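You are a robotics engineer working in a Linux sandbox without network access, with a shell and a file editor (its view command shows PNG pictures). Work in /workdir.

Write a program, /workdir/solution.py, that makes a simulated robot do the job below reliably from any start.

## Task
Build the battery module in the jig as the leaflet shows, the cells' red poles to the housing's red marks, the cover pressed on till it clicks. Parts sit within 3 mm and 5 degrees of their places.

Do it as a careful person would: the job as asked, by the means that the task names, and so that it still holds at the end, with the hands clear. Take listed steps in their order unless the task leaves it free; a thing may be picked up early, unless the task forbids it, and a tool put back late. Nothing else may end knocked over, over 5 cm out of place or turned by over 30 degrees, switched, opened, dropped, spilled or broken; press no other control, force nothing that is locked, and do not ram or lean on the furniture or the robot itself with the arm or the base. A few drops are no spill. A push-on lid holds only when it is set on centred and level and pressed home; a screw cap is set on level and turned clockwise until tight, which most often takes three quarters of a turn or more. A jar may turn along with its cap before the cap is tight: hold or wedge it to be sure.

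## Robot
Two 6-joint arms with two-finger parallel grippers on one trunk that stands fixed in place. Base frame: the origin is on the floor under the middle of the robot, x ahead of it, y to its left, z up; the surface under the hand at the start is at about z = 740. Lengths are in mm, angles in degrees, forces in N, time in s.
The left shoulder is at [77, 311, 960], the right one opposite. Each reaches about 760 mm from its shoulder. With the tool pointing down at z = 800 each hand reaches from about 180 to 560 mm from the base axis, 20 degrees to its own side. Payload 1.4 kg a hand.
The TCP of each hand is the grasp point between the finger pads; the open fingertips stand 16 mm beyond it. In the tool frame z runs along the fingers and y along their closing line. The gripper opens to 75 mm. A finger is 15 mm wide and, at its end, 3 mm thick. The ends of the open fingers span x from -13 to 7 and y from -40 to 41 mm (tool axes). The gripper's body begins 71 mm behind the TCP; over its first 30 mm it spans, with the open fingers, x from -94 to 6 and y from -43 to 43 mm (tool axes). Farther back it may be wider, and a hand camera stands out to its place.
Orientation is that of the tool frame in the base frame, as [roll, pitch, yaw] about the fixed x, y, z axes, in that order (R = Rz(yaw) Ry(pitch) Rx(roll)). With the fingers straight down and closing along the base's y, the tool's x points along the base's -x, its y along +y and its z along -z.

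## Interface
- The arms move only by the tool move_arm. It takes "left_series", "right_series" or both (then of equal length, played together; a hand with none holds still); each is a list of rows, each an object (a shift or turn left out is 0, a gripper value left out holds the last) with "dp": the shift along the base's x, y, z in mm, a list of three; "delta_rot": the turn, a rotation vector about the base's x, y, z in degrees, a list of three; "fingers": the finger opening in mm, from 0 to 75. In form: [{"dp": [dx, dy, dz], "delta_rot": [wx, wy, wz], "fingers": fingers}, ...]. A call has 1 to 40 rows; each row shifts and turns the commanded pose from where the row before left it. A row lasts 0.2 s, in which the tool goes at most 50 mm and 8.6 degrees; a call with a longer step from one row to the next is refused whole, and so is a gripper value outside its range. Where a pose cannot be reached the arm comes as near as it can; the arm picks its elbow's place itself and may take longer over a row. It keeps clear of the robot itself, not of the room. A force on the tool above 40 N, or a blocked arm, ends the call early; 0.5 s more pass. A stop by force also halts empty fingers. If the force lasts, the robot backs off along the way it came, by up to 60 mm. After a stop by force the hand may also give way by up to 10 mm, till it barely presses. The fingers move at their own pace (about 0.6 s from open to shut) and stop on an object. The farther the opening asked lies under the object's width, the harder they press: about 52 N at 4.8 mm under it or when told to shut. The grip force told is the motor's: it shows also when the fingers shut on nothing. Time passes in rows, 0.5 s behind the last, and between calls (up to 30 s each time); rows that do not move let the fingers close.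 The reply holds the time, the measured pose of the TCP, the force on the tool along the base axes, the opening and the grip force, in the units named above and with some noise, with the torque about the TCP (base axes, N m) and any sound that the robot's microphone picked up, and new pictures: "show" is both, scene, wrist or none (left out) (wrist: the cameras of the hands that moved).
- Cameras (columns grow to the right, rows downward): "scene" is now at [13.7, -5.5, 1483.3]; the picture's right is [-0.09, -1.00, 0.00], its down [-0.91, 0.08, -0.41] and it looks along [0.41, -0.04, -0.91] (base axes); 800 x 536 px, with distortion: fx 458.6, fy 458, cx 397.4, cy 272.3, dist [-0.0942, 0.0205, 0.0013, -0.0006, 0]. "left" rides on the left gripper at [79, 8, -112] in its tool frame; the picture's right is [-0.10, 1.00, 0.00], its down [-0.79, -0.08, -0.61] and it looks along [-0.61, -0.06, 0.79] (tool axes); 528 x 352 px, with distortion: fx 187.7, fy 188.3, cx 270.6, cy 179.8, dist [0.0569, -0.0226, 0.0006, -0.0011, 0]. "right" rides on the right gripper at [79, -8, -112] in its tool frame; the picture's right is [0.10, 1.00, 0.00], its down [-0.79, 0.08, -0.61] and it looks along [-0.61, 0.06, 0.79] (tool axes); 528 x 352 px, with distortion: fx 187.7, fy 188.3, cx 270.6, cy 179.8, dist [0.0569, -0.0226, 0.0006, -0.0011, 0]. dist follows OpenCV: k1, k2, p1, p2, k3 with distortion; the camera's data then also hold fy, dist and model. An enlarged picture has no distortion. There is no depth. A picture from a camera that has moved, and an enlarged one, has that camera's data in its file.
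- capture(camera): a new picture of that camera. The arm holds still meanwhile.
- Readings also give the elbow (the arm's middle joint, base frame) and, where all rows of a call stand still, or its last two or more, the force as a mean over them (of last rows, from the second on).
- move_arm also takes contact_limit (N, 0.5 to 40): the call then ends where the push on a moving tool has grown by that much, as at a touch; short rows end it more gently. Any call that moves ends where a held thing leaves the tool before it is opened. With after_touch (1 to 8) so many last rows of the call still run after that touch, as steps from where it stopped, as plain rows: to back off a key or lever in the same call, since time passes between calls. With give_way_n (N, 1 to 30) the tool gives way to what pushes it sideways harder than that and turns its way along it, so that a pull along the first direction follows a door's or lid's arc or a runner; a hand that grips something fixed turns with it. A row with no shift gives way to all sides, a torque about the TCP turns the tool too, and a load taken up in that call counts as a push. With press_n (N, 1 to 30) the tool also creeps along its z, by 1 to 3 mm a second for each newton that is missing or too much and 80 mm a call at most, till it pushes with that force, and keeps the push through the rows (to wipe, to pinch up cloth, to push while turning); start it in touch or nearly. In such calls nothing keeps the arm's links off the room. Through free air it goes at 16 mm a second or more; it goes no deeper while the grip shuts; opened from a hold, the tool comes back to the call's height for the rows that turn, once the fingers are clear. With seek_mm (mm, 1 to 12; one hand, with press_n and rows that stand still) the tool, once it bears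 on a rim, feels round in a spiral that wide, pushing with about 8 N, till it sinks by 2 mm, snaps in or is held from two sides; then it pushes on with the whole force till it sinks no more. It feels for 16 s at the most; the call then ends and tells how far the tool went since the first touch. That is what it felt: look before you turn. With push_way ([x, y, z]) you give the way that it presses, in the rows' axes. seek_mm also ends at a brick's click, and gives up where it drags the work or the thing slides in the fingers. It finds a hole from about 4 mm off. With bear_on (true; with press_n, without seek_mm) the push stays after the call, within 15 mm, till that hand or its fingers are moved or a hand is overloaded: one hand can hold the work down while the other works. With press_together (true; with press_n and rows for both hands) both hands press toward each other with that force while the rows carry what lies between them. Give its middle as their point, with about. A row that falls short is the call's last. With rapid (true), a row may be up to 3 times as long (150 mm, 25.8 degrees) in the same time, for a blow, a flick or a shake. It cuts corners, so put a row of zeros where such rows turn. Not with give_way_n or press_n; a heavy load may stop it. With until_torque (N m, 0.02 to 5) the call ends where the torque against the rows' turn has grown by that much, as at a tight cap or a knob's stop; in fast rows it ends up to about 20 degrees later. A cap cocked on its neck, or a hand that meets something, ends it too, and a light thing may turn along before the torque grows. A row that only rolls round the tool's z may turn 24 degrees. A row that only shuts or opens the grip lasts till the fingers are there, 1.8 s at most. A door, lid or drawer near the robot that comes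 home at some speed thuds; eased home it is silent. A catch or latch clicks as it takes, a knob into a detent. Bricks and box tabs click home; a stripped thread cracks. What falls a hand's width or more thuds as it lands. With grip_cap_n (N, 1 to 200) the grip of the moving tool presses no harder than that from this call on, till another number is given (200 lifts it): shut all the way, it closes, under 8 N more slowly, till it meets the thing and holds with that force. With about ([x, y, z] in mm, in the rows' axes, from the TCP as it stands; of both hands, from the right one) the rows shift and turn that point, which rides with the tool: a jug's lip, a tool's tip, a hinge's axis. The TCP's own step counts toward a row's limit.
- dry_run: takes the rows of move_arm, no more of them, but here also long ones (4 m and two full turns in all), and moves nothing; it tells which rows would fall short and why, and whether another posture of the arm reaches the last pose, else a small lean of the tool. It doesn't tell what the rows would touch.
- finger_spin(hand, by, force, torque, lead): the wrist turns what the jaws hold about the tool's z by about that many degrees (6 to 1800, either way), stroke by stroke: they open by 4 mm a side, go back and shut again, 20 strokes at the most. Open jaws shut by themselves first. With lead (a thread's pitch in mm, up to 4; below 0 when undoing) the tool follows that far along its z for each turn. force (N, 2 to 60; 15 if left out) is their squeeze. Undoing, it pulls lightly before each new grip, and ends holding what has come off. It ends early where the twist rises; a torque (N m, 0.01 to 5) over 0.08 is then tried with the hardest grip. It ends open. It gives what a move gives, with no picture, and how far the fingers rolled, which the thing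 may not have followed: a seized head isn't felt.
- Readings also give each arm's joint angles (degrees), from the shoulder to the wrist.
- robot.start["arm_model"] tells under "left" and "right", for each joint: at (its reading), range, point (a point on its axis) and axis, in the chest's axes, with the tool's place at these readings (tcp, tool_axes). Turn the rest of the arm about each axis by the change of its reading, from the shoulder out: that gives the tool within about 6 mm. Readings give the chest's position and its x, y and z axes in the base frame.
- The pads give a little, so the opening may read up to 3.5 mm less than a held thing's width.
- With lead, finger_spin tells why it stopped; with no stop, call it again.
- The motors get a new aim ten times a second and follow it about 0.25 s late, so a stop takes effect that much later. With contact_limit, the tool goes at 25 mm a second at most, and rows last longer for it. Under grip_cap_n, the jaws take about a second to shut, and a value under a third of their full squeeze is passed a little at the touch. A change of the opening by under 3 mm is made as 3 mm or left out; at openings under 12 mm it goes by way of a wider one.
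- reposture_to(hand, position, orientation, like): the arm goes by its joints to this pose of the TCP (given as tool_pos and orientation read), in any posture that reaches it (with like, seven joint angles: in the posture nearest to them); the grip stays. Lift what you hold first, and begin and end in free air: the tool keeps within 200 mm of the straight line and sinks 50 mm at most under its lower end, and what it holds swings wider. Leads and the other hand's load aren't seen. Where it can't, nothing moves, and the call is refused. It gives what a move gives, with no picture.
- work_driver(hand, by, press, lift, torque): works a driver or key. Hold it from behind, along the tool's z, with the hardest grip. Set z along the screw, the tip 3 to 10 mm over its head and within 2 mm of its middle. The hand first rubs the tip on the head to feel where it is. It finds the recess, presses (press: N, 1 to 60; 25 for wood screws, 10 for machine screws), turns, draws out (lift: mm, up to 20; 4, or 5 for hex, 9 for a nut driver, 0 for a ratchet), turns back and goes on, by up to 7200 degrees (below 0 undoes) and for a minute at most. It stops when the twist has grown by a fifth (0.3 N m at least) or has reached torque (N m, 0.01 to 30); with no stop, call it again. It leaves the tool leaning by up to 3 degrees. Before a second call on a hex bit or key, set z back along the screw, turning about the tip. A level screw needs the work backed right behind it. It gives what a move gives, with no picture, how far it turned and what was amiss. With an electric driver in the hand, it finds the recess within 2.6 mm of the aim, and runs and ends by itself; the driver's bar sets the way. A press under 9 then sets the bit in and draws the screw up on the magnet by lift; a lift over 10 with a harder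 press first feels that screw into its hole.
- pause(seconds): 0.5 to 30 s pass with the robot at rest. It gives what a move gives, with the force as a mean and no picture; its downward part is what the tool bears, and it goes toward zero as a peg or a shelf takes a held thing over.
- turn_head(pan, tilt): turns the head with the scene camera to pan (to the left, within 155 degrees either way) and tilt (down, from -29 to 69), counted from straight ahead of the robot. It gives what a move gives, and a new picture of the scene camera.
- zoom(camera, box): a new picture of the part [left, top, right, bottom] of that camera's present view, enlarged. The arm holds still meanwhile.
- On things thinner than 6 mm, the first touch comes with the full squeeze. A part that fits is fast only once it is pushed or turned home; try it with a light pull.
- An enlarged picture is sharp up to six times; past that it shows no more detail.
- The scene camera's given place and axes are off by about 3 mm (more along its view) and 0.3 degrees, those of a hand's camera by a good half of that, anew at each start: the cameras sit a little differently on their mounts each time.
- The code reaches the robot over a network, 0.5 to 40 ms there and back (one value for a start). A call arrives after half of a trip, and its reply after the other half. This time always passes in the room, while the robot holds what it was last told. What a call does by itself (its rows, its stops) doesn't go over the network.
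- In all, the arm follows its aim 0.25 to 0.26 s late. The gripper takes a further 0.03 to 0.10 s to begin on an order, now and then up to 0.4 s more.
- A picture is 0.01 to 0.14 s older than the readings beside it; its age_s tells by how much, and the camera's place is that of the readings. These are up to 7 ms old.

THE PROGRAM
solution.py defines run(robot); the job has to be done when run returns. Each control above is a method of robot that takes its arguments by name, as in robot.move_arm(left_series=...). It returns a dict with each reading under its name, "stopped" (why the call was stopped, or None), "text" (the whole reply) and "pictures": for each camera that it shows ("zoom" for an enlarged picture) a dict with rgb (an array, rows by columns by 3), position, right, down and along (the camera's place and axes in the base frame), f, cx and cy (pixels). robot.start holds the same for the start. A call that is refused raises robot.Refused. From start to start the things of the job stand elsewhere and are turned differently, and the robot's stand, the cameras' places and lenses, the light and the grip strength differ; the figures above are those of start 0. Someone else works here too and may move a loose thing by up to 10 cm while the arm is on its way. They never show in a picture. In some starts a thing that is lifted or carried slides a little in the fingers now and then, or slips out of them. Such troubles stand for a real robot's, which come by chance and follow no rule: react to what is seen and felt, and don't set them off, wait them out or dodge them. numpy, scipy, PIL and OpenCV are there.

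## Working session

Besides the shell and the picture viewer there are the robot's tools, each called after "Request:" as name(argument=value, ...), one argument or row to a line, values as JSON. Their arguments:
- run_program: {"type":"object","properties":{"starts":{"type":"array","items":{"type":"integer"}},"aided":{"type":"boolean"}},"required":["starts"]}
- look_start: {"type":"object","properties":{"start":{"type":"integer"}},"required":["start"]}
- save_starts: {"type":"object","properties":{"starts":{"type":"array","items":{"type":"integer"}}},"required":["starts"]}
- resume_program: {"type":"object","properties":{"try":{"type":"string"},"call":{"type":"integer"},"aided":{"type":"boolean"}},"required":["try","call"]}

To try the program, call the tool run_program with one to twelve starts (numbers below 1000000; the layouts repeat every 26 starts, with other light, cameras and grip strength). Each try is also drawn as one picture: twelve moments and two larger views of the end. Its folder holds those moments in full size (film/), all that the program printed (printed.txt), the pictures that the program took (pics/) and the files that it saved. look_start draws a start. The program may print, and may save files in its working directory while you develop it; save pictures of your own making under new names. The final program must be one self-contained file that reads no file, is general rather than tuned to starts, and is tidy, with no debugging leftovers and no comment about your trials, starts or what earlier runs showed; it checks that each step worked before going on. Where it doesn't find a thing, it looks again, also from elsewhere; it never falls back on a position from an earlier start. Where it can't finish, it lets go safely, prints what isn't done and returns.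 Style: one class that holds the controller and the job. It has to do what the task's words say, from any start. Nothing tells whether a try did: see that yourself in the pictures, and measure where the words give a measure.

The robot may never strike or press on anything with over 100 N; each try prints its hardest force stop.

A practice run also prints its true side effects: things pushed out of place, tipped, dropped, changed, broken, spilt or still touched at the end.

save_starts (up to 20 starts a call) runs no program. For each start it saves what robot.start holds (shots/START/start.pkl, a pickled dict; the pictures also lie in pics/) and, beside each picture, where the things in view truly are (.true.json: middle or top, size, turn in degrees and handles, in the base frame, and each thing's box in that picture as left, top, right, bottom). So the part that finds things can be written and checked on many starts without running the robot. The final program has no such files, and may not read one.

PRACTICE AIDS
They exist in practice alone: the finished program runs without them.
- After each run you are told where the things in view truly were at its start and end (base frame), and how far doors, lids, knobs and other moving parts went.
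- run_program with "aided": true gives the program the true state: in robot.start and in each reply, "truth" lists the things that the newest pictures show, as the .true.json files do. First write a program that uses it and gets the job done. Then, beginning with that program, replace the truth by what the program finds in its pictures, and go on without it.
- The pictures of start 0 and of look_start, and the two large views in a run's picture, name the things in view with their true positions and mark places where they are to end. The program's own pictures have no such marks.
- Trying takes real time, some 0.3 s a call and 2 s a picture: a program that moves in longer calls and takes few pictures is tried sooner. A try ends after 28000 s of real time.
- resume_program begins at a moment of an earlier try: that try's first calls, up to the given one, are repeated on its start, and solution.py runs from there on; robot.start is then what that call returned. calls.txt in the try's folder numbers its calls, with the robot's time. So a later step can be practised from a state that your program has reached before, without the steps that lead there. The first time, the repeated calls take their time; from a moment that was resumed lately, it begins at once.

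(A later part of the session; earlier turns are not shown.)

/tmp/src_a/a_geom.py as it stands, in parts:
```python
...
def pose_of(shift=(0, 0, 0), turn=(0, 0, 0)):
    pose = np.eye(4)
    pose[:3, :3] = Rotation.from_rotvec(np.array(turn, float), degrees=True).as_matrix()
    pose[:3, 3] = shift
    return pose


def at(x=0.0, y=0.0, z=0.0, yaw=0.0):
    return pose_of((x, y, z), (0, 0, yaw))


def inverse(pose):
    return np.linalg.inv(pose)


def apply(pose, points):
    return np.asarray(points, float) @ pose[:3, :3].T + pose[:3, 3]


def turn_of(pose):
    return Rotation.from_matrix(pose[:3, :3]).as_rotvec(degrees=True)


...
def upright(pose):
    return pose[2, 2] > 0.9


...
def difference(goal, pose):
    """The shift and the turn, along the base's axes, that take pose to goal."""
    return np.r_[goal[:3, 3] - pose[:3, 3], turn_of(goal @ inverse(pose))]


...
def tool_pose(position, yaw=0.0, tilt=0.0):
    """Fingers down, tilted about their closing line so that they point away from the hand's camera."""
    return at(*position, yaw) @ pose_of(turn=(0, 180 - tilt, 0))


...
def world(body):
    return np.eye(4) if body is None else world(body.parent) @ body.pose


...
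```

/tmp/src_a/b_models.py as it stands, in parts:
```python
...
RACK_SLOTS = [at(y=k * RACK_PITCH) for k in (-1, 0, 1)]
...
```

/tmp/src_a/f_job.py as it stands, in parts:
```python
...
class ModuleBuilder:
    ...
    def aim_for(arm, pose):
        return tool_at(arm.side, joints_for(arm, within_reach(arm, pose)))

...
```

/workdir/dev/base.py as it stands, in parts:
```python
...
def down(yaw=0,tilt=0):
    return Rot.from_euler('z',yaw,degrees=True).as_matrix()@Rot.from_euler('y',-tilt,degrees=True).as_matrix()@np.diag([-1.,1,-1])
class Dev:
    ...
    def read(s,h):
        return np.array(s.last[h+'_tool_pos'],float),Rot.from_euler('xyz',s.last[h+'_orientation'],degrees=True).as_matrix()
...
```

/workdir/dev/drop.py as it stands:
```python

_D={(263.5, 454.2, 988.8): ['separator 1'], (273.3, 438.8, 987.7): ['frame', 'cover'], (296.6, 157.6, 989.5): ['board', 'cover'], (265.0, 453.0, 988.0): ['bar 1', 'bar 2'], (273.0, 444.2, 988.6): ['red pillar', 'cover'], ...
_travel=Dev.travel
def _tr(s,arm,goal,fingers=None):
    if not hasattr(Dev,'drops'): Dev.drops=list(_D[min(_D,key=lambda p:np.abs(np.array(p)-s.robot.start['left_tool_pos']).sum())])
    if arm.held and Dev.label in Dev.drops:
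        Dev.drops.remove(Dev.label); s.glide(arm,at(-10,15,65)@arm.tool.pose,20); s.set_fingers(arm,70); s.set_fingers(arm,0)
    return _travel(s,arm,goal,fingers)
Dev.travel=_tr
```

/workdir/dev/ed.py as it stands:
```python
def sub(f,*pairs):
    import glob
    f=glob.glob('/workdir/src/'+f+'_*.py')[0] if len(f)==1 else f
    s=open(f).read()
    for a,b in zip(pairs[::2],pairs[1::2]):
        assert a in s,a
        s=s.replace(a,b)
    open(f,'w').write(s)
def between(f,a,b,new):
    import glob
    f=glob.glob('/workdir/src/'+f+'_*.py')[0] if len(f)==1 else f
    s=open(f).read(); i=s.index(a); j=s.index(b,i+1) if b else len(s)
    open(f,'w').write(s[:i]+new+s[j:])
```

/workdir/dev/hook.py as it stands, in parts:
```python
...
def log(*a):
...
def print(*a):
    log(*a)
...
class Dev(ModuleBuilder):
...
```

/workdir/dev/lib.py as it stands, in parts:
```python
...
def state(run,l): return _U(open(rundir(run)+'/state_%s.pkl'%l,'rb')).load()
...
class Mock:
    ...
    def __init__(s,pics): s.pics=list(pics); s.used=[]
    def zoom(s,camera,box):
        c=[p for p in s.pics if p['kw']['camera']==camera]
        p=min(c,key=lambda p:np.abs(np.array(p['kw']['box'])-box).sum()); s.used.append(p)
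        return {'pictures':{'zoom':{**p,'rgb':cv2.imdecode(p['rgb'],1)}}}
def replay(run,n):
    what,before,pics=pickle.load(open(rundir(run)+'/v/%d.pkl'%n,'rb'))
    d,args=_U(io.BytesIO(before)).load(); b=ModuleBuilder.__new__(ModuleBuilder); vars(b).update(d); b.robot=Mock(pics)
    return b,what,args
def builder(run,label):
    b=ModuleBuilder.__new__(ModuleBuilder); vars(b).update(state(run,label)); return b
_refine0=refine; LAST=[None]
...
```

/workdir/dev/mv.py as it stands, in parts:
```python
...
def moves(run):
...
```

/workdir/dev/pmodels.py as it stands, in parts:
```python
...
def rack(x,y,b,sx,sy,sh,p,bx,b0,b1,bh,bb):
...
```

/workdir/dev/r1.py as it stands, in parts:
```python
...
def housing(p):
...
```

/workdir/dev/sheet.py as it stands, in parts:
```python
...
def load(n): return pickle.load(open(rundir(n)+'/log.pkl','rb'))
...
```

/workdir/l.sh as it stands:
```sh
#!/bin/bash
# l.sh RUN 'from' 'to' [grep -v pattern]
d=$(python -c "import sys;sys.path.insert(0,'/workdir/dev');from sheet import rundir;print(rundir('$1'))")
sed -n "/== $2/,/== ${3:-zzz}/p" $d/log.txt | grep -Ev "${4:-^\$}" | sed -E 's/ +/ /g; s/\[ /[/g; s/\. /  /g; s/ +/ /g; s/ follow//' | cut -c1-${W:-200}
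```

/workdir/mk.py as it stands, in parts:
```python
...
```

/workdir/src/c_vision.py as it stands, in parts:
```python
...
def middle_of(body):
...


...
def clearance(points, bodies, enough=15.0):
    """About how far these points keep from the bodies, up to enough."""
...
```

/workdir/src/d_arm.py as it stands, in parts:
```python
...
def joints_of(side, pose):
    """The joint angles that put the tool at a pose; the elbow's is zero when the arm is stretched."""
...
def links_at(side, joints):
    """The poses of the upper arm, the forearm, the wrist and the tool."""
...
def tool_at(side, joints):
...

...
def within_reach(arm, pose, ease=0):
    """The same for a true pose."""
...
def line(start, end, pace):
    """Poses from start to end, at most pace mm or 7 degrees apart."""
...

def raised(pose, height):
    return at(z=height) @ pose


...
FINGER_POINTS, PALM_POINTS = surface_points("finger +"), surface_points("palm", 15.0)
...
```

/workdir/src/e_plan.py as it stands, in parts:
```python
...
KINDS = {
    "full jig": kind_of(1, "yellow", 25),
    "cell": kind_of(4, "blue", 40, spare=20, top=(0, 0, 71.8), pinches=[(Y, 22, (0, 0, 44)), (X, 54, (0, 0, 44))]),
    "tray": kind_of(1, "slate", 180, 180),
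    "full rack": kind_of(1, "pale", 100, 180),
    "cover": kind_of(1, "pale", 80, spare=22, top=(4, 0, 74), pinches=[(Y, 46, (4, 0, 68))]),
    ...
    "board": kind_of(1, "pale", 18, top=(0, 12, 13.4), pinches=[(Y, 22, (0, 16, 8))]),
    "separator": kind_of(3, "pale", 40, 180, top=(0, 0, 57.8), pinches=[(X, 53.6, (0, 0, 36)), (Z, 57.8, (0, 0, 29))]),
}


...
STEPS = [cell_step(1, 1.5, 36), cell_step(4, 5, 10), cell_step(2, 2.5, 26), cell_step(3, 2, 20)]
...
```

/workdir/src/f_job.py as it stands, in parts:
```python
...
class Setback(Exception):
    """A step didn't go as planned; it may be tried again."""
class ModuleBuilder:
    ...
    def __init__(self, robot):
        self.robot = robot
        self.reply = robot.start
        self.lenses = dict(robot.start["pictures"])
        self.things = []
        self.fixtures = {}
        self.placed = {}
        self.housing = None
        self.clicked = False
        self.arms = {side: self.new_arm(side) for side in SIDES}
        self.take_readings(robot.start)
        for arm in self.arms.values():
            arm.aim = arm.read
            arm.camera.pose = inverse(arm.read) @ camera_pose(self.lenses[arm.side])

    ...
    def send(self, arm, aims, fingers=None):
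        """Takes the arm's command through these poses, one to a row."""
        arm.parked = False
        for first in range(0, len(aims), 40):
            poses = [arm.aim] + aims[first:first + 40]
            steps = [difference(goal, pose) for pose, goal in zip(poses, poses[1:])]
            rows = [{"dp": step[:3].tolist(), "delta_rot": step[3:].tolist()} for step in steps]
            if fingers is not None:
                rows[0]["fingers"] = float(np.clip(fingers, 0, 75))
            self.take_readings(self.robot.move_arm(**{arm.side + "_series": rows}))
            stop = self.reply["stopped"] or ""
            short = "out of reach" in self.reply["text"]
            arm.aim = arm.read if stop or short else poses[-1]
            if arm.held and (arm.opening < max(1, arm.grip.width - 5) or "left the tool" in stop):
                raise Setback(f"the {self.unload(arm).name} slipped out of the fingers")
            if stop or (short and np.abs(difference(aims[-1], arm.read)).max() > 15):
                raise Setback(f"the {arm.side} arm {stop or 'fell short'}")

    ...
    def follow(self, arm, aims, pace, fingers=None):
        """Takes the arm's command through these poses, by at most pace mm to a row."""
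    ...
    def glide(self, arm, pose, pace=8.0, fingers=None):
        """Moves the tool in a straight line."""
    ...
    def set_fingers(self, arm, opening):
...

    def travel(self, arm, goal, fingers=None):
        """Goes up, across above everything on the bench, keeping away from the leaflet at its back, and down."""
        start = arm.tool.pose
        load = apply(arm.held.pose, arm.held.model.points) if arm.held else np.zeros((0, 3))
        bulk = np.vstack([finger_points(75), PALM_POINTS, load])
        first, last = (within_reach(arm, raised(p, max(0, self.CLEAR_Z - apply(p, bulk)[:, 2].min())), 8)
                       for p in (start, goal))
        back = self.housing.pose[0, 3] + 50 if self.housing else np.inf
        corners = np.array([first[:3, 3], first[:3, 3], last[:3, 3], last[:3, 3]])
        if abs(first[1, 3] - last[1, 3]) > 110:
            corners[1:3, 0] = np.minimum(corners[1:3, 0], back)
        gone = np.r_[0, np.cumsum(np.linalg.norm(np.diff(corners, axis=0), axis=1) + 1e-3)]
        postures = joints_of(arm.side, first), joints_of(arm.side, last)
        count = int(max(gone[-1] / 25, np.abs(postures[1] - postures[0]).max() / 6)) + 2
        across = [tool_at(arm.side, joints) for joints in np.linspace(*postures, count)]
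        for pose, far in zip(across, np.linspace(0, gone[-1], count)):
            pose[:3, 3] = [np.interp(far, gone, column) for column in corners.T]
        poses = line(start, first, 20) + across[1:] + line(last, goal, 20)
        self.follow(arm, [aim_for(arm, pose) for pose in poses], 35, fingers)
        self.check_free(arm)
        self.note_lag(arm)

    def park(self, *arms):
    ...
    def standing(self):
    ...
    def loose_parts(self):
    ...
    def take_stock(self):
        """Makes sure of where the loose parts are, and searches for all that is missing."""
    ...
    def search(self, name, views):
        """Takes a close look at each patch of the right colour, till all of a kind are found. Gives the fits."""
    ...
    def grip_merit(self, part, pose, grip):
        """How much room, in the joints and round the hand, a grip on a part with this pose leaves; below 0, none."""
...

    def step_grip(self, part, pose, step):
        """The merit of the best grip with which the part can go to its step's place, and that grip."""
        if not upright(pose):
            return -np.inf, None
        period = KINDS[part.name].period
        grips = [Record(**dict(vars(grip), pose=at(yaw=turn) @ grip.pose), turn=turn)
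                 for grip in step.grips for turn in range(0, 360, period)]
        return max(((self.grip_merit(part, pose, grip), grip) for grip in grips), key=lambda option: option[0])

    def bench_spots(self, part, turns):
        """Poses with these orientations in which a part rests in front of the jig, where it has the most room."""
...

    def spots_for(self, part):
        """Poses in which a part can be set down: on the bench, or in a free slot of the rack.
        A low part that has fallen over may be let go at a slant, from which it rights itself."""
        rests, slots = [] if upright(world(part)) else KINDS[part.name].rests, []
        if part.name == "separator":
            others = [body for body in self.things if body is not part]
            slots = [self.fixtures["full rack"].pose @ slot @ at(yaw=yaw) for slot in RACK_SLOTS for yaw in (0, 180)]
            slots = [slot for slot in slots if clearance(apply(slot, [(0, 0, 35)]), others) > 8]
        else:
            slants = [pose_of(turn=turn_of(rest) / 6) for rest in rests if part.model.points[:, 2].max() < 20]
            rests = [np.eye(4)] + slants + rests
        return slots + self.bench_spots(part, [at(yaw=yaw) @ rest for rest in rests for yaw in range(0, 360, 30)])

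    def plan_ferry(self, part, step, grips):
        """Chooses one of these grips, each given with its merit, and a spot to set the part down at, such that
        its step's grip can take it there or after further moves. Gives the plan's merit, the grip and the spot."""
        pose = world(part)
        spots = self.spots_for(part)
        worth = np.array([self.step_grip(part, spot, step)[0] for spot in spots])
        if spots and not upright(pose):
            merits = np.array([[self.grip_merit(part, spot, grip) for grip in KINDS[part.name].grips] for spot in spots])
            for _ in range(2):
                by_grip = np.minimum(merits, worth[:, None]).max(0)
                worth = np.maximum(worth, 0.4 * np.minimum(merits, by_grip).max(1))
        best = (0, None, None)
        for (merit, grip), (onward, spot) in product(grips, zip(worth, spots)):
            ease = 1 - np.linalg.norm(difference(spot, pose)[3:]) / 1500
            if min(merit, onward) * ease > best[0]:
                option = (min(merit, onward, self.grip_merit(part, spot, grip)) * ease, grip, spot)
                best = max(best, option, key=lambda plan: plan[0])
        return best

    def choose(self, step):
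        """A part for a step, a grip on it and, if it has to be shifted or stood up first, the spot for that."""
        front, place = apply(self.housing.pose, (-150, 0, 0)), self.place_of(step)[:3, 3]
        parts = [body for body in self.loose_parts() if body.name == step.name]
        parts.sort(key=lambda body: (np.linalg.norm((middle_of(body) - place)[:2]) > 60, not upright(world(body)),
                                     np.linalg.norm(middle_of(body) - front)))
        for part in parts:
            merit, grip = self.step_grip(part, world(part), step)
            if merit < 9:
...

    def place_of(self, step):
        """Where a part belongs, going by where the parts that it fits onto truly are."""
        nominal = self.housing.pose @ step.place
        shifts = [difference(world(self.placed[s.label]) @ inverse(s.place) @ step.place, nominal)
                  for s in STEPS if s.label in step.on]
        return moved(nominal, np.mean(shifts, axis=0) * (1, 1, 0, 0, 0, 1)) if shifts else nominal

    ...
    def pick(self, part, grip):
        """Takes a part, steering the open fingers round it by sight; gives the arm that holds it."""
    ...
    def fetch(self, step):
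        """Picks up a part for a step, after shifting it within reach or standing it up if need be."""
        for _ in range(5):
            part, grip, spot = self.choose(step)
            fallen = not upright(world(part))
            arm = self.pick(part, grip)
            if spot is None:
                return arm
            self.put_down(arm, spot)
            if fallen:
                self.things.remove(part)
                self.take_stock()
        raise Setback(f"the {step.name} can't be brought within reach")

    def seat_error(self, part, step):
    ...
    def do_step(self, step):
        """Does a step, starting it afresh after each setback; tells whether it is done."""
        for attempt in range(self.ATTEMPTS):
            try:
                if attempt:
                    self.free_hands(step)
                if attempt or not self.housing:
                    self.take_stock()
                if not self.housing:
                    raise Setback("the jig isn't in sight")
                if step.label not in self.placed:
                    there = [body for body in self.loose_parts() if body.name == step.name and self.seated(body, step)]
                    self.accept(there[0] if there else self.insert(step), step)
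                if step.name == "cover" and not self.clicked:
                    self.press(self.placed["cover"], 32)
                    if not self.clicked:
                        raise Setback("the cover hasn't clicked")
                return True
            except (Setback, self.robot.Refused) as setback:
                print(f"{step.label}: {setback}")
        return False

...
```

```bash
cd /workdir && cat > dev/trunk.py <<'EOF'

def run(robot):
    b=ModuleBuilder(robot); b.park(*b.arms.values()); rng=np.random.default_rng(0); out=[]
    arm=b.arms['right']; b.travel(arm,tool_pose((380,-120,930),30,15)); b.follow(arm,[arm.read],5)
    q0=joints_of('right',arm.aim)
    while len(out)<500:
        q=rng.uniform([25,-10,50,-60,-80,-113],[90,70,145,99,80,113]); p=tool_at('right',q)
        if not(750<p[2,3]<960 and p[2,2]<-0.4 and p[0,3]>150): continue
        ps=[arm.aim]+[tool_at('right',j) for j in np.linspace(q0,q,7)[1:]]
        st=[difference(g,a) for a,g in zip(ps,ps[1:])]
        try: t=robot.dry_run(right_series=[{"dp":s[:3].tolist(),"delta_rot":s[3:].tolist()} for s in st])['text']
        except robot.Refused as e: t='REF '+str(e)
        out.append((q,t))
    pickle.dump(out,open('trunk.pkl','wb'))
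    for q,t in out[:3]: print('x',q,t[:300])
EOF
python mk.py dev extra=dev/trunk.py; cd dev; cat > t43.py <<'EOF'
from lib import *
b=builder('34_40','separator3'); step=STEPS[6]; p=[x for x in b.loose_parts() if x.name=='separator'][0]
for x,y,yaw in ((450,200,20),(640,330,70)):
    p.parent=None; p.pose=at(x,y,741.8,yaw)@pose_of(turn=(90,0,0))@at(z=-29); print(x,y,yaw)
    for k in range(4):
        t=time.time()
        try: p,g,spot=b.choose(step)
        except Setback as e: print('  ',e,'%.1fs'%(time.time()-t)); break
        print('  ',g.side,g.width,g.pose[:3,2],'%.1f'%b.grip_merit(p,world(p),g),None if spot is None else (spot[:3,3],spot[:3,2],'%.1f'%b.grip_merit(p,spot,g)),'%.1fs'%(time.time()-t))
        if spot is None: break
        p.pose=spot
EOF
python t43.py
```

```text
450 200 20
   no separator is in sight and within reach 12.0s
640 330 70
   no separator is in sight and within reach 12.0s
```

Request:
run_program(
  starts=[0],
  aided=true,
)

```text
start 0: the program ran to its end; ended at 25 s after 504 calls; force stops 0; side effects: none; picture: runs/035_start0/film.png
truly, at the start (base frame, mm): prismatic cell middle [519.0, 278.0, 783.0], turned -116.0 degrees; prismatic cell middle [395.0, 202.0, 783.0], turned -117.0 degrees; prismatic cell middle [371.0, 62.0, 783.0], turned -69.0 degrees; prismatic cell middle [461.0, 120.0, 783.0], turned -109.0 degrees; cell separator middle [620.0, 231.0, 777.0], turned -90.0 degrees; cell separator middle [620.0, 184.0, 777.0], turned -90.0 degrees; cell separator middle [620.0, 139.0, 777.0], turned -90.0 degrees; pole frame middle [630.0, -196.0, 746.0], turned -92.0 degrees; sense board middle [529.0, -245.0, 762.0], turned -90.0 degrees; bus bar middle [490.0, -237.0, 757.0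], turned -91.0 degrees; bus bar middle [479.0, -295.0, 757.0], turned -90.0 degrees; bus bar middle [482.0, -361.0, 757.0], turned -93.0 degrees; red terminal pillar middle [529.0, -330.0, 764.0], turned -90.0 degrees; black terminal pillar middle [529.0, -380.0, 764.0], turned -90.0 degrees; vented cover middle [693.0, -406.0, 777.0], turned -74.0 degrees
truly, at the end (base frame, mm): prismatic cell middle [519.0, 278.0, 783.0], turned -116.0 degrees; prismatic cell middle [395.0, 202.0, 783.0], turned -117.0 degrees; prismatic cell middle [371.0, 62.0, 783.0], turned -69.0 degrees; prismatic cell middle [461.0, 120.0, 783.0], turned -109.0 degrees; cell separator middle [620.0, 231.0, 777.0], turned -90.0 degrees; cell separator middle [620.0, 184.0, 777.0], turned -90.0 degrees; cell separator middle [620.0, 139.0, 777.0], turned -90.0 degrees; pole frame middle [630.0, -196.0, 746.0], turned -92.0 degrees; sense board middle [529.0, -245.0, 762.0], turned -90.0 degrees; bus bar middle [490.0, -237.0, 757.0], turned -91.0 degrees; bus bar middle [479.0, -295.0, 757.0], turned -90.0 degrees; bus bar middle [482.0, -361.0, 757.0], turned -93.0 degrees; red terminal pillar middle [529.0, -330.0, 764.0], turned -90.0 degrees; black terminal pillar middle [529.0, -380.0, 764.0], turned -90.0 degrees; vented cover middle [693.0, -406.0, 777.0], turned -74.0 degrees; four-cell housing middle [515.0, -50.0, 799.0], turned -90.0 degrees
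x [ 63.6  17.   87.2  81.6 -43.7  27.8] every row is in reach
x [ 47.4  24.4 141.8  29.4 -38.6 -58.4] right hand would fall short: row 6 (row 6: the arm would meet the robot's body; short by 25.0 mm and 9.0 degrees; no clear posture reaches the last pose from here; it does with the tool turned by [-24.0, 7.0, -16.0] degrees about the base axes)
x [ 82.3  30.9  82.7  98.2 -29.4 -71.7] every row is in reach
```

```bash
cd /workdir && python mk.py final; cd dev; cat > t44.py <<'EOF'
from lib import *
out=pickle.load(open('/workdir/runs/035_start0/trunk.pkl','rb'))
R=[]
for q,t in out:
    L=links_at('right',q); P=apply(L[-1],PALM_POINTS); bad='meet the robot' in t
    if not bad and 'in reach' not in t: print(t[:150]); continue
    i=P[:,0].argmin()
    R.append((bad,*P[i],*L[2][:3,3],np.hypot(P[:,0],P[:,1]).min()))
R=np.array(R); print(len(R),R[:,0].sum())
for name,v in (('palm x',R[:,1]),('palm r',R[:,7]),('both',np.minimum(R[:,1],R[:,4]-40)),('both r',np.minimum(R[:,7],np.hypot(R[:,4],R[:,5])-40))):
    print(name,'bad',np.sort(v[R[:,0]>0])[::-1][:12].round(),'good',np.sort(v[R[:,0]==0])[:60:5].round())
B=R[R[:,0]>0]; print(B[np.argsort(-np.minimum(B[:,1],B[:,4]-40))[:8]].round())
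print([(q.round()) for q,t in out if 'meet the robot' in t and apply(tool_at('right',q),PALM_POINTS)[:,0].min()>130][:8])
EOF
python t44.py
```

```text
right hand would fall short: row 6 (row 6: the arm would meet the other arm; short by 50.0 mm and 7.0 degrees; no clear posture reaches the last pose 
499 147.0
palm x bad [207. 191. 183. 183. 176. 175. 173. 168. 165. 164. 164. 157.] good [  5.  24.  42.  55.  66.  85.  91.  97. 107. 109. 115. 123.]
palm r bad [269. 257. 254. 254. 250. 245. 244. 238. 233. 231. 230. 230.] good [  8.  54.  65.  94. 103. 114. 124. 132. 143. 148. 151. 156.]
both bad [207. 191. 183. 183. 176. 175. 173. 168. 164. 164. 157. 154.] good [  5.  24.  42.  55.  66.  85.  91.  96. 101. 108. 115. 123.]
both r bad [269. 257. 254. 254. 250. 244. 238. 233. 230. 230. 225. 222.] good [  8.  53.  64.  90. 103. 113. 123. 130. 139. 148. 151. 156.]
[[   1.  207. -116.  924.  366.   11.  917.  215.]
 [   1.  191. -200.  974.  369. -105.  955.  254.]
 [   1.  183.    5.  893.  299.   16. 1024.  183.]
 [   1.  183.   19.  854.  270.   -9.  987.  184.]
 [   1.  176.  -36.  964.  345.  -65.  950.  179.]
 [   1.  175. -238.  809.  274. -175.  928.  257.]
 [   1.  173. -211.  959.  345. -104.  948.  230.]
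 [   1.  168. -185.  866.  303.  -71.  911.  219.]]
[array([ 69.,  51.,  60.,  39., -14.,  26.]), array([ 43.,  48., 104.,  83.,  -8., -21.]), array([ 31.,  37., 120.,  66.,  14., -83.]), array([ 46.,  -6., 145.,   7.,  29., -49.]), array([  60.,   27.,  121.,   12.,   21., -111.]), array([ 26.,  46., 132.,   7.,  61.,  73.]), array([ 49.,  26., 144., -47., -15.,  94.]), array([39., 46., 95., 76., 35., 59.])]
```

```bash
cd /workdir && W=150 ./l.sh 34_45 frame board 'has [^f]|has full|examine' | sed -n 1,36p; cd dev; cat > t45.py <<'EOF'
from lib import *
step=[s for s in STEPS if s.name=='frame'][0]
for d in sorted(glob.glob('/workdir/runs/03[34]_start*')):
    if not os.path.exists(d+'/state_frame.pkl'): continue
    r='%d_%s'%(int(d[14:17]),d.split('start')[1]); b=builder(r,'frame'); p,g,spot=b.choose(step); t=world(p)@g.pose
    if g.leans: t=within_reach(b.arms[g.side],t,10)
    z=apply(t@inverse(g.pose),p.model.points)[:,2].min()-740
    L=open(d+'/log.txt').read().split('== frame')[1]; F=re.search(r'set_fingers pick.*F \[([^\]]*)\]',L)[1].split()
    print(r,p.pose[:2,3].round(),g.width,'ferry'*(spot is not None),'m %.1f dig %.1f'%(b.grip_merit(p,world(p),g),z),*F)
EOF
python t45.py
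```

```text
== frame call 813 t 1588
 #262 choose [651.9 -132.9 740.1 -0 -0.3 -17 ] right merit 11.7 q [16.9 85.4 0 85.8 12.2 -55.3] 0.1s
 c814 travel l 35 [233.4 466.4 915.8] F [-3.1 -3.5 -1.7] w 74.9 0.0 
 c815 travel r 40 [612.3 -138.7 841.1] F [-1.1 -0.3 2.1] w 17.2 0.1 
 c816 travel r 2 [612.1 -139 800.4] F [-11.7 -3.1 0.7] w 17.2 0.1 
 #263 d14 full:0.75/89 hous:0.61/66 cell:0.75/91 cell:0.82/90 cell:0.69/90 cell:0.93/55 tray:0.88/45 sepa:0.63/23 boar:0.92/46 fram:0.89/381 | tool[-0
 approach [5.4 1.1 -43.5 0.6 -0.2 0.8] [0 0 0.]
 c819 nudge r 10 [616 -137.7 773.4] F [-11.5 -2.4 1.1] w 17.2 0.1 
 #264 d4 full:0.73/47 fram:0.85/258 | tool[0.6 0.8 -0.4 0.2 0 0.1] T[8 6 -0 0 0.] 
 approach [1 -0.7 -16.6 0.2 0.2 -0.1] [-0.1 0.5 1.2]
 c821 nudge r 4 [617.8 -137.8 762.7] F [-6.3 -0.9 2.5] w 17.2 0.1 
 #265 d4 full:0.65/50 fram:0.87/243 | T[8 6 -1 0 0.] 
 approach [-1 -0.4 -6.2 0.1 0.1 -0.1] [1.1 0.5 0.9]
 c823 nudge r 2 [618.8 -138 756.7] F [-7.7 -0.9 1.4] w 17.2 0.1 
 #266 d4 full:0.67/48 fram:0.87/241 | T[8 6 -1 0 0.] 
 approach [-1.8 -0.7 -0 -0 0.1 -0.2] [2.4 0.4 0.6]
 c825 set_fingers pick r 2 [622.3 -137.1 760.5] F [-7.9 -1.9 1.4] w 3.1 0.6 stopped in row 1 (right hand): the force on the tool passed its limit at 4
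frame: the right arm stopped in row 1 (right hand): the force on the tool passed its limit at 40 N (the readings are from after the stop); the command
 c826 draw_back r 1 [619.2 -137.5 758.1] F [-0.5 -0.4 -0.2] w 3.1 0.3 stops so far: 1, the hardest at 40 N
 c827 set_fingers draw_back r 2 [619.1 -137.1 758.1] F [-0.7 1.1 0.6] w 9.4 0.1 stops so far: 1, the hardest at 40 N
 c828 draw_back r 6 [618.6 -137 772.8] F [2.9 -0.1 -2.8] w 9.4 0.1 stops so far: 1, the hardest at 40 N
 c829 glide r 2 [616.5 -137.3 787.3] F [-2.7 -0.7 -3 ] w 60.5 0.1 stops so far: 1, the hardest at 40 N
 c830 travel r 40 [250.9 -460.6 912 ] F [-0.1 0.8 -0.8] w 74.9 0.0 stops so far: 1, the hardest at 40 N
 c831 travel r 2 [233.4 -478.2 913.5] F [-2.9 3.9 -1.9] w 74.9 0.0 stops so far: 1, the hardest at 40 N
 #267 stock 10 pictures
 has frame [655.9 -134 739.3 0 -0 -17.7] fram:0.95/246 T[9 6 -1 0 0.]
 #268 choose [655.9 -134 739.3 0 -0 -17.7] right merit 10.8 q [16.6 85.5 0 85.9 12.3 -54.8] 0.1s
 c842 travel r 40 [615.6 -141.8 865.3] F [-11.1 -2.9 -1.4] w 16.8 0.0 stops so far: 1, the hardest at 40 N
 c843 travel r 4 [616.8 -141.9 798.6] F [-10.5 -3 1.3] w 16.8 0.0 stops so far: 1, the hardest at 40 N
 #269 d14 full:0.77/89 hous:0.63/61 cell:0.77/88 cell:0.80/90 cell:0.74/91 cell:0.93/55 tray:0.88/45 sepa:0.74/23 sepa:0.31/22 boar:0.89/34 fram:0.90/
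 approach [3.8 3.2 -41.8 -0.4 1.2 0.1] [0 0 0.]
 c846 nudge r 10 [624.4 -137 773.7] F [-12.5 -3.7 1 ] w 16.8 0.0 stops so far: 1, the hardest at 40 N
 #270 d4 full:0.70/42 fram:0.87/254 | tool[0.9 -2 -0.3 0.3 0.3 0.1] T[8 7 -1 0 0.] 
 approach [-4.8 1 -17.2 -0.5 0.9 -0.1] [4.8 2.5 1.9]
 c848 nudge r 2 [621.8 -136.3 772.5] F [-11.5 -3.5 1.8] w 16.8 0.1 stops so far: 1, the hardest at 40 N
 #271 d4 full:0.77/43 fram:0.86/261 | T[8 7 -1 0 0.] 
33_18 [ 636. -209.] 3  m 11.7 dig -3.7 -10.1 -1.7 1.4
33_26 [ 629. -195.] 3  m 10.9 dig -1.9 3.8 1.1 4.4
33_27 [ 629. -154.] 3 ferry m 12.3 dig -27.9 -10.4 -2.9 5.8
33_28 [ 622. -175.] 3 ferry m 11.5 dig -2.0 6.1 0.6 5.2
33_29 [ 636. -264.] 3 ferry m 13.7 dig -2.6 -10.9 -0.6 2.2
33_30 [ 666. -214.] 3 ferry m 12.6 dig -7.9 9.2 0.1 2.4
33_31 [ 620. -220.] 3  m 11.2 dig -1.0 7.2 0.7 4.5
33_33 [ 642. -239.] 3  m 14.8 dig -5.5 -11.1 -2.1 3.9
33_34 [ 626. -197.] 3  m 10.8 dig -0.6 -9.6 -0.6 2.5
33_35 [ 619. -200.] 3 ferry m 11.7 dig -35.2 8.9 0.8 5.3
33_36 [ 614. -293.] 3  m 11.6 dig -0.3 6.5 0.1 6.2
33_37 [ 612. -231.] 3  m 11.3 dig -0.2 9.6 0.4 1.2
34_40 [ 631. -206.] 3  m 12.1 dig -18.8 5.6 2.4 5.3
34_41 [ 649. -218.] 3 ferry m 12.5 dig -3.7 -11.2 -0.6 0.6
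34_42 [ 643. -202.] 3 ferry m 14.3 dig -3.9 0.2 -0.1 3.1
34_43 [ 628. -276.] 3  m 14.4 dig -17.4 -9.4 -2.5 6.1
34_44 [ 652. -203.] 3  m 13.7 dig -3.1 2.6 1. 4.6
34_45 [ 652. -133.] 3  m 11.7 dig -6.5 -7.9 -1.9 1.4
34_52 [ 621. -199.] 3  m 10.9 dig -1.7 10.9 0.9 0.
34_53 [ 614. -159.] 3 ferry m 11.5 dig -19.7 -8.3 -1. 7.
34_54 [ 626. -165.] 3 ferry m 11.5 dig -1.9 -11.2 -0.7 2.4
34_55 [ 647. -278.] 3  m 9.4 dig -24.1 -8.1 -0.8 5.5
```

```bash
cd /workdir/dev && cat > e5.py <<'EOF'
from ed import *
sub('d','''def raised(pose, height):''','''def rows_through(poses):
    steps = [difference(goal, pose) for pose, goal in zip(poses, poses[1:])]
    return [{"dp": step[:3].tolist(), "delta_rot": step[3:].tolist()} for step in steps]


def raised(pose, height):''')
sub('e','''top=(0, 0, 57.8), pinches=[(X, 53.6, (0, 0, 36)), (Z, 57.8, (0, 0, 29))]),''',
'''top=(0, 0, 57.8),
                         pinches=[(X, 53.6, (0, 0, 42)), (X, 53.6, (0, 0, 14)),
                                  (Z, 57.8, (-14, 0, 29)), (Z, 57.8, (14, 0, 29))]),''')
sub('f','''            steps = [difference(goal, pose) for pose, goal in zip(poses, poses[1:])]
            rows = [{"dp": step[:3].tolist(), "delta_rot": step[3:].tolist()} for step in steps]
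''','''            rows = rows_through(poses)
''','''    def travel(self, arm, goal, fingers=None):
        """Goes up, across above everything on the bench, keeping away from the leaflet at its back, and down."""
''','''    def route(self, arm, goal):
        """The commands that lead up, across above everything on the bench and short of the leaflet, and down."""
''','''        poses = line(start, first, 20) + across[1:] + line(last, goal, 20)
        self.follow(arm, [aim_for(arm, pose) for pose in poses], 35, fingers)
''','''        return [aim_for(arm, pose) for pose in line(start, first, 20) + across[1:] + line(last, goal, 20)]

    def travel(self, arm, goal, fingers=None):
        self.follow(arm, self.route(arm, goal), 35, fingers)
''','''        self.clicked = False
        self.arms =''','''        self.clicked = False
        self.used_grips = []
        self.arms =''',
'''    def step_grip(self, part, pose, step):''','''    def meets_body(self, pose, grip):
        """Whether the arm would come close to the robot's own body on its way to a grip on a part with this pose."""
        arm = self.arms[grip.side]
        aims = self.route(arm, at(x=-12) @ pose @ grip.pose)
        rows = rows_through([arm.aim] + aims[::-1 - len(aims) // 40][::-1])
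        return "robot's body" in self.robot.dry_run(**{arm.side + "_series": rows})["text"]

    def step_grip(self, part, pose, step):''')
between('f','    def spots_for','    def place_of','''    def spots_for(self, part):
        """Poses in which a part can be set down: on the bench, or in a free slot of the rack.
        A low part that has fallen over may be let go at a slant, from which it rights itself."""
        rests = [] if upright(world(part)) else KINDS[part.name].rests
        if part.name == "separator" and not rests:
            others = [body for body in self.things if body is not part]
            slots = [self.fixtures["full rack"].pose @ slot @ at(yaw=yaw) for slot in RACK_SLOTS for yaw in (0, 180)]
            return [slot for slot in slots if clearance(apply(slot, [(0, 0, 35)]), others) > 8]
        slants = [pose_of(turn=turn_of(rest) / 6) for rest in rests if part.model.points[:, 2].max() < 20]
        return self.bench_spots(part, [at(yaw=yaw) @ rest for rest in [np.eye(4)] + slants + rests
                                       for yaw in range(0, 360, 30)])

    def plan_ferry(self, part, step, grips):
        """Chooses one of these grips, each given with its merit, and a spot to set the part down at, such that
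        its step's grip can take it there or after further moves. Gives the plan's merit, the grip and the spot."""
        pose = world(part)
        spots = self.spots_for(part)
        worth = np.array([self.step_grip(part, spot, step)[0] for spot in spots])
        if grips and not upright(pose):
            merits = np.array([[self.grip_merit(part, spot, grip) for grip in KINDS[part.name].grips] for spot in spots])
            for _ in range(2):
                by_grip = np.minimum(merits, worth[:, None]).max(0)
                worth = np.maximum(worth, 0.4 * np.minimum(merits, by_grip).max(1))
        plans = []
        for (merit, grip), (onward, spot) in product(grips, zip(worth, spots)):
            if onward > 0:
                ease = 1 - np.linalg.norm(difference(spot, pose)[3:]) / 1500
                plans.append((min(merit, onward, self.grip_merit(part, spot, grip)) * ease, grip, spot))
        plans = sorted((plan for plan in plans if plan[0] > 0), key=lambda plan: plan[0])
        while plans:
            merit, grip, spot = plans.pop()
            if part in self.standing() and self.meets_body(pose, grip):
                plans = [plan for plan in plans if plan[1] is not grip]
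            elif not self.meets_body(spot, grip):
                return merit, grip, spot
        return 0, None, None

    def ferry_grips(self, part):
        """The grips with which a part can be shifted, each with its merit. One that has been used counts for less."""
        options = [(self.grip_merit(part, world(part), grip) / 2 ** sum(grip is used for used in self.used_grips), grip)
                   for grip in KINDS[part.name].grips]
        return [option for option in options if option[0] > 0]

    def choose(self, step):
        """A part for a step, a grip on it and, if it has to be shifted or stood up first, the spot for that."""
        front, place = apply(self.housing.pose, (-150, 0, 0)), self.place_of(step)[:3, 3]
        parts = [body for body in self.loose_parts() if body.name == step.name]
        parts.sort(key=lambda body: (np.linalg.norm((middle_of(body) - place)[:2]) > 60, not upright(world(body)),
                                     np.linalg.norm(middle_of(body) - front)))
        for part in parts:
            merit, grip = self.step_grip(part, world(part), step)
            if merit > -10 and self.meets_body(world(part), grip):
                merit = -np.inf
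            if merit < 9:
                better, ferry_grip, spot = self.plan_ferry(part, step, self.ferry_grips(part))
                if better > max(0, merit + 3):
                    self.used_grips.append(ferry_grip)
                    return part, ferry_grip, spot
            if merit > (-10 if part is parts[-1] else 0):
                part.pose = part.pose @ at(yaw=grip.turn)
                grip.pose = at(yaw=-grip.turn) @ grip.pose
                return part, grip, None
        raise Setback(f"no {step.name} is in sight and within reach")

''')
sub('f','''            if fallen:
                self.things.remove(part)
                self.take_stock()
''','''            if fallen:
                if KINDS[part.name].period == 360:  # which way round it is may not have shown while it lay
                    self.things.remove(part)
                self.take_stock()
''','''        for attempt in range(self.ATTEMPTS):
''','''        self.used_grips = []
        for attempt in range(self.ATTEMPTS):
''')
sub('/workdir/dev/lib.py','''    def zoom(s,camera,box):''','''    def dry_run(s,**k): return {'text':''}
    def zoom(s,camera,box):''','vars(b).update(d); b.robot','b.used_grips=[]; vars(b).update(d); b.robot','vars(b).update(state(run,label)); return b','b.used_grips=[]; vars(b).update(state(run,label)); b.robot=Mock([]); return b')
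EOF
python e5.py; sed -i 's/((450,200,20),(640,330,70))/((450,200,20),(640,330,70),(740,170,95),(400,0,200))/' t43.py; python t43.py | sed -E 's/array//g; s/ +/ /g'; sed -n 330,440p ../src/c_vision.py; sed -n '/    def search/,/    def confirm/p' ../src/f_job.py
```

```text
450 200 20
 left 53.6 [ 0. -0.87 -0.5 ] 2.7 (([364.9 , -97.95, 740. ]), ([0., 0., 1.]), '1.8') 30.5s
 left 3.6 [ 0.67 0. -0.74] 13.5 None 0.0s
640 330 70
 left 53.6 [ 0. -0.71 0.71] 2.9 (([379.25, 17.08, 741.8 ]), ([-0.5 , -0.87, 0. ]), '2.7') 28.2s
 right 53.6 [ 0. -0.71 -0.71] 2.9 (([364.9 , -97.95, 740. ]), ([0., 0., 1.]), '12.1') 33.7s
 left 3.6 [ 0.67 0. -0.74] 13.5 None 0.0s
740 170 95
 no separator is in sight and within reach 0.3s
400 0 200
 left 53.6 [ 0. -0.71 -0.71] 2.8 (([364.9 , -97.95, 740. ]), ([0., 0., 1.]), '7.5') 31.3s
 left 3.6 [ 0.67 0. -0.74] 14.2 None 0.0s

def seeds(view, things, limbs, colour, width):
    """Pixels amid patches of a colour, about width mm wide, that known things or the robot's limbs don't explain."""
    rgb, size = levelled(view)[::2, ::2], width * view.scale
    green = ~widened(~colour_mask(rgb, "green"), 3)
    if not green.any():
        return []
    mat = cv2.fillConvexPoly(np.zeros(green.shape, np.uint8), cv2.convexHull(np.argwhere(green)[:, ::-1]), 1)
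    mask = colour_mask(rgb, colour) & ~widened(mat == 0, 5)
    if colour in ("pale", "slate", "black"):
        mask &= ~widened(~widened(green, 62 * view.scale), 62 * view.scale)
    pixels, known, hidden = 2.0 * np.c_[columns, rows], np.zeros_like(mask), np.zeros_like(mask)
    known[rows, columns] = colour_mask(render(view, things, pixels)[1], colour)
    hidden[rows, columns] = np.isfinite(render(view, limbs, pixels)[0])
    mask &= ~widened(known, 3) & ~widened(hidden, 21)
    density = cv2.GaussianBlur(mask.astype(np.float32), (0, 0), size / 6)
    found = []
    while density.max() > 0.2 and len(found) < 16:
        row, column = np.unravel_index(density.argmax(), density.shape)
        found.append((2.0 * column, 2.0 * row))
        cv2.circle(density, (int(column), int(row)), int(0.4 * size) + 2, 0, -1)
    return found


def middle_of(body):
    points = body.model.points
    return apply(world(body), (points.min(0) + points.max(0)) / 2)


def corners_of(body):
    return apply(world(body), body.model.points)


def clearance(points, bodies, enough=15.0):
    """About how far these points keep from the bodies, up to enough."""
    gap = enough
    for body in bodies:
        local, corners = apply(inverse(world(body)), points), body.model.points
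        local = local[((local > corners.min(0) - gap) & (local < corners.max(0) + gap)).all(1)]
        if len(local):
            gap = min(gap, *((local @ part.planes[:, :3].T + part.planes[:, 3]).max(1).min()
                             for part in body.model.solids))
    return gap


def set_down(body, eye, height):
    """Slides a body along the line of sight from eye till it rests at this height."""
    sight = middle_of(body) - eye
    body.pose = at(*sight * (height - corners_of(body)[:, 2].min()) / sight[2]) @ body.pose


def settle(body, eye, bearers):
    """Slides a body along the line of sight from eye onto the first surface that would bear it."""
    for height in BENCH_Z + np.array([87, 15, 8, 0]):
        set_down(body, eye, height)
        footing = ring(*middle_of(body)[:2], 5, height - 4.5, 8)
        if clearance(footing, bearers) < 0:
            return


def point_at(view, pixel, height):
    """Where the line of sight through a pixel comes down to this height."""
    camera = world(view.camera)
    ray = camera[:3, :3] @ rays_through(view, np.array([pixel]))[0]
    return camera[:3, 3] + ray * (height - camera[2, 3]) / min(ray[2], -0.1)


def alike(seen, expected):
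    """Where colours are the same but for some light or shade."""
    ratio = np.log((seen + 20) / (expected + 20))
    light = ratio.mean(1)
    return (np.abs(light) < 0.45) & (np.linalg.norm(ratio - light[:, None], axis=1) < 0.3)


def resemblance(view, body, scene):
    """The share of a body's area that shows its colours, leaving out where its background would look the same."""
    corners = project(view, apply(to_camera(view, body), body.model.points))
    grid = np.stack(np.meshgrid(*np.linspace(corners.min(0), corners.max(0), 40).T), axis=2).astype(np.float32)
    seen = cv2.remap(levelled(view), grid, None, cv2.INTER_NEAREST, borderValue=(np.nan,) * 3).reshape(-1, 3)
    (depth, colour), (far, behind) = (render(view, bodies, grid.reshape(-1, 2)) for bodies in ([body], scene))
    own, matches = (depth < far) & np.isfinite(colour[:, 0]), alike(seen, colour)
    hits = (own & matches & ~alike(seen, behind)).sum()
    return hits / (hits + (own & ~matches).sum() + 20)


def fit_near(view, name, spot, turns, scene, bearers):
    """The best fit of a thing that covers a spot in the picture, starting from each of the given orientations."""
    eye, reach = world(view.camera)[:3, 3], view.scale * (8 + 0.3 * np.ptp(MODELS[name].points, axis=0).max())
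    tries = []
    for turn in turns:
        body = body_of(name, MODELS[name], turn)
        body.pose = at(*spot - middle_of(body)) @ body.pose
        set_down(body, eye, BENCH_Z + 16 * bool(bearers))
        tries.append((best_shift(sample_edges(view, [body], scene + [body]), reach)[0], body))
    best = [body for _, body in sorted(tries, key=lambda t: -t[0])[:4 + len(turns) // 24]]
    for body in best:
        snap(view, [body], scene + [body], [loose(body, (50, 50, 0.1), (0.1, 0.1, 5))], reach, (-5, 0, 5))
        for reaches in ((16, 9), (6, 3)):
            settle(body, eye, bearers)
            refine([view], [body], scene + [body], [resting(body, 9, 15)], reaches)
        body.score = support([body]) * resemblance(view, body, scene)
    return max(best, key=lambda body: body.score)


def resting(body, shift, turn, height=0.1):
    """Marks as unknown the pose of a thing that rests on something. One that has fallen over may lie askew."""
    if upright(body.pose):
        return loose(body, (shift, shift, height), (0.02, 0.02, turn), at(*body.pose[:3, 3], yaw_of(body.pose)))
    return loose(body, (shift, shift, height), (0.4 * turn, 0.4 * turn, turn))
    def search(self, name, views):
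        """Takes a close look at each patch of the right colour, till all of a kind are found. Gives the fits."""
        kind, fits = KINDS[name], []
        for view in views:
            for pixel in seeds(view, self.things, self.limbs(), kind.colour, kind.patch):
                known = [body for body in self.things if body.name == name]
                if self.missing(name) and np.isinf(render(view, known, np.array([pixel]))[0][0]):
                    fits.append(self.examine(name, view.camera, point_at(view, pixel, BENCH_Z + 20)))
                    self.admit(fits[-1], 0.55 if upright(fits[-1].pose) else 0.75)
        for body in sorted(fits, key=lambda fit: -fit.score):
            self.admit(body, 0.55 if not upright(body.pose) else 0.4 if kind.grips else 0.3)
        return fits

    def examine(self, name, camera, spot):
        """The best fit of a thing at a spot: standing or, if that matches poorly, fallen over."""
        kind = KINDS[name]
        view = self.zoom(camera, spot, 100 + 0.5 * np.ptp(MODELS[name].points, axis=0).max())
        around_it = self.scene(), [*self.fixtures.values(), *self.placed.values()]
        fits = [fit_near(view, name, spot, [at(yaw=wrap(yaw, kind.period)) for yaw in range(0, kind.period, 15)],
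                         *around_it)]
        if kind.rests and fits[0].score < 0.65:
            rests = kind.rests + [pose_of(turn=(180, 0, 0))]
            fits.append(fit_near(view, name, spot, [at(yaw=yaw) @ rest for yaw in range(0, 360, 15) for rest in rests],
                                 *around_it))
        body = max(fits, key=lambda fit: fit.score)
        if body.score > 0.2:
            self.confirm(camera, body)
        return body

    def confirm(self, camera, body):
```

```bash
cd /workdir && cat > dev/mkdrop2.py <<'EOF'
"""mkdrop2.py 'label:x,y,z' ... -> dev/drop.py (practice only: lets go in the first carry of these steps)"""
import sys
D={a.split(':')[0]:eval(a.split(':')[1]) for a in sys.argv[1:]}
open('/workdir/dev/drop.py','w').write('''
_D=%r
_travel=Dev.travel
def _tr(s,arm,goal,fingers=None):
    if arm.held and Dev.label in _D:
        x,y,z=_D.pop(Dev.label); s.glide(arm,at(0,0,z)@arm.tool.pose,20); s.glide(arm,at(x,y)@arm.tool.pose,20); s.set_fingers(arm,75); s.set_fingers(arm,0)
    return _travel(s,arm,goal,fingers)
Dev.travel=_tr
'''%D)
EOF
python dev/mkdrop2.py 'separator 1:-170,30,50' 'separator 2:-110,0,70' 'separator 3:-130,60,90'; python mk.py dev "from=34_40:separator 1" until=frame extra=dev/drop.py
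```

```text
/workdir/runs/034_start40 ['== separator 1 call 562 t 969\n']
```

Request:
resume_program(
  try="034_start40",
  call=562,
  aided=true,
)

```text
start 40: the program ran to its end; ended at 1279 s after 694 calls; force stops 0; side effects: none; picture: runs/036_start40/film.png
truly, at the start (base frame, mm): prismatic cell middle [496.0, 274.0, 783.0], turned -116.0 degrees; prismatic cell middle [434.0, 214.0, 783.0], turned -69.0 degrees; prismatic cell middle [426.0, 148.0, 783.0], turned -108.0 degrees; prismatic cell middle [397.0, -6.0, 783.0], turned -110.0 degrees; cell separator middle [620.0, 231.0, 777.0], turned -90.0 degrees; cell separator middle [620.0, 184.0, 777.0], turned -90.0 degrees; cell separator middle [620.0, 139.0, 777.0], turned -90.0 degrees; pole frame middle [632.0, -203.0, 746.0], turned -81.0 degrees; sense board middle [529.0, -245.0, 762.0], turned -90.0 degrees; bus bar middle [479.0, -236.0, 757.0], turned -96.0 degrees; bus bar middle [486.0, -309.0, 757.0], turned -68.0 degrees; bus bar middle [479.0, -367.0, 757.0], turned -90.0 degrees; red terminal pillar middle [529.0, -330.0, 764.0], turned -90.0 degrees; black terminal pillar middle [529.0, -380.0, 764.0], turned -90.0 degrees; vented cover middle [617.0, -403.0, 777.0], turned -91.0 degrees
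truly, at the end (base frame, mm): prismatic cell middle [516.0, -63.0, 795.0], turned -90.0 degrees; prismatic cell middle [516.0, -36.0, 795.0], turned 90.0 degrees; prismatic cell middle [516.0, -90.0, 795.0], turned 90.0 degrees; prismatic cell middle [516.0, -9.0, 795.0], turned -90.0 degrees; cell separator middle [515.0, 271.0, 742.0], turned 179.0 degrees; cell separator middle [515.0, -22.0, 793.0], turned -90.0 degrees; cell separator middle [360.0, -98.0, 742.0], turned -59.0 degrees; pole frame middle [632.0, -203.0, 746.0], turned -81.0 degrees; sense board middle [529.0, -245.0, 762.0], turned -90.0 degrees; bus bar middle [479.0, -236.0, 757.0], turned -96.0 degrees; bus bar middle [486.0, -309.0, 757.0], turned -68.0 degrees; bus bar middle [479.0, -367.0, 757.0], turned -90.0 degrees; red terminal pillar middle [529.0, -330.0, 764.0], turned -90.0 degrees; black terminal pillar middle [529.0, -380.0, 764.0], turned -90.0 degrees; vented cover middle [617.0, -403.0, 777.0], turned -91.0 degrees; four-cell housing middle [515.0, -50.0, 799.0], turned -90.0 degrees
separator 1: the separator slipped out of the fingers
separator 2: the separator slipped out of the fingers
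separator 2: the fingers didn't close on the separator
separator 2: the fingers didn't close on the separator
separator 2: the fingers didn't close on the separator
separator 2: the left hand met something
separator 2: the separator is no longer where it was seen
Not done: separator 2, separator 3, frame, board, bar 1, bar 3, bar 2, red pillar, black pillar, cover
withdrawing: the left arm fell short
withdrawing: the left arm fell short
withdrawing: the left arm fell short
withdrawing: the left arm fell short
```

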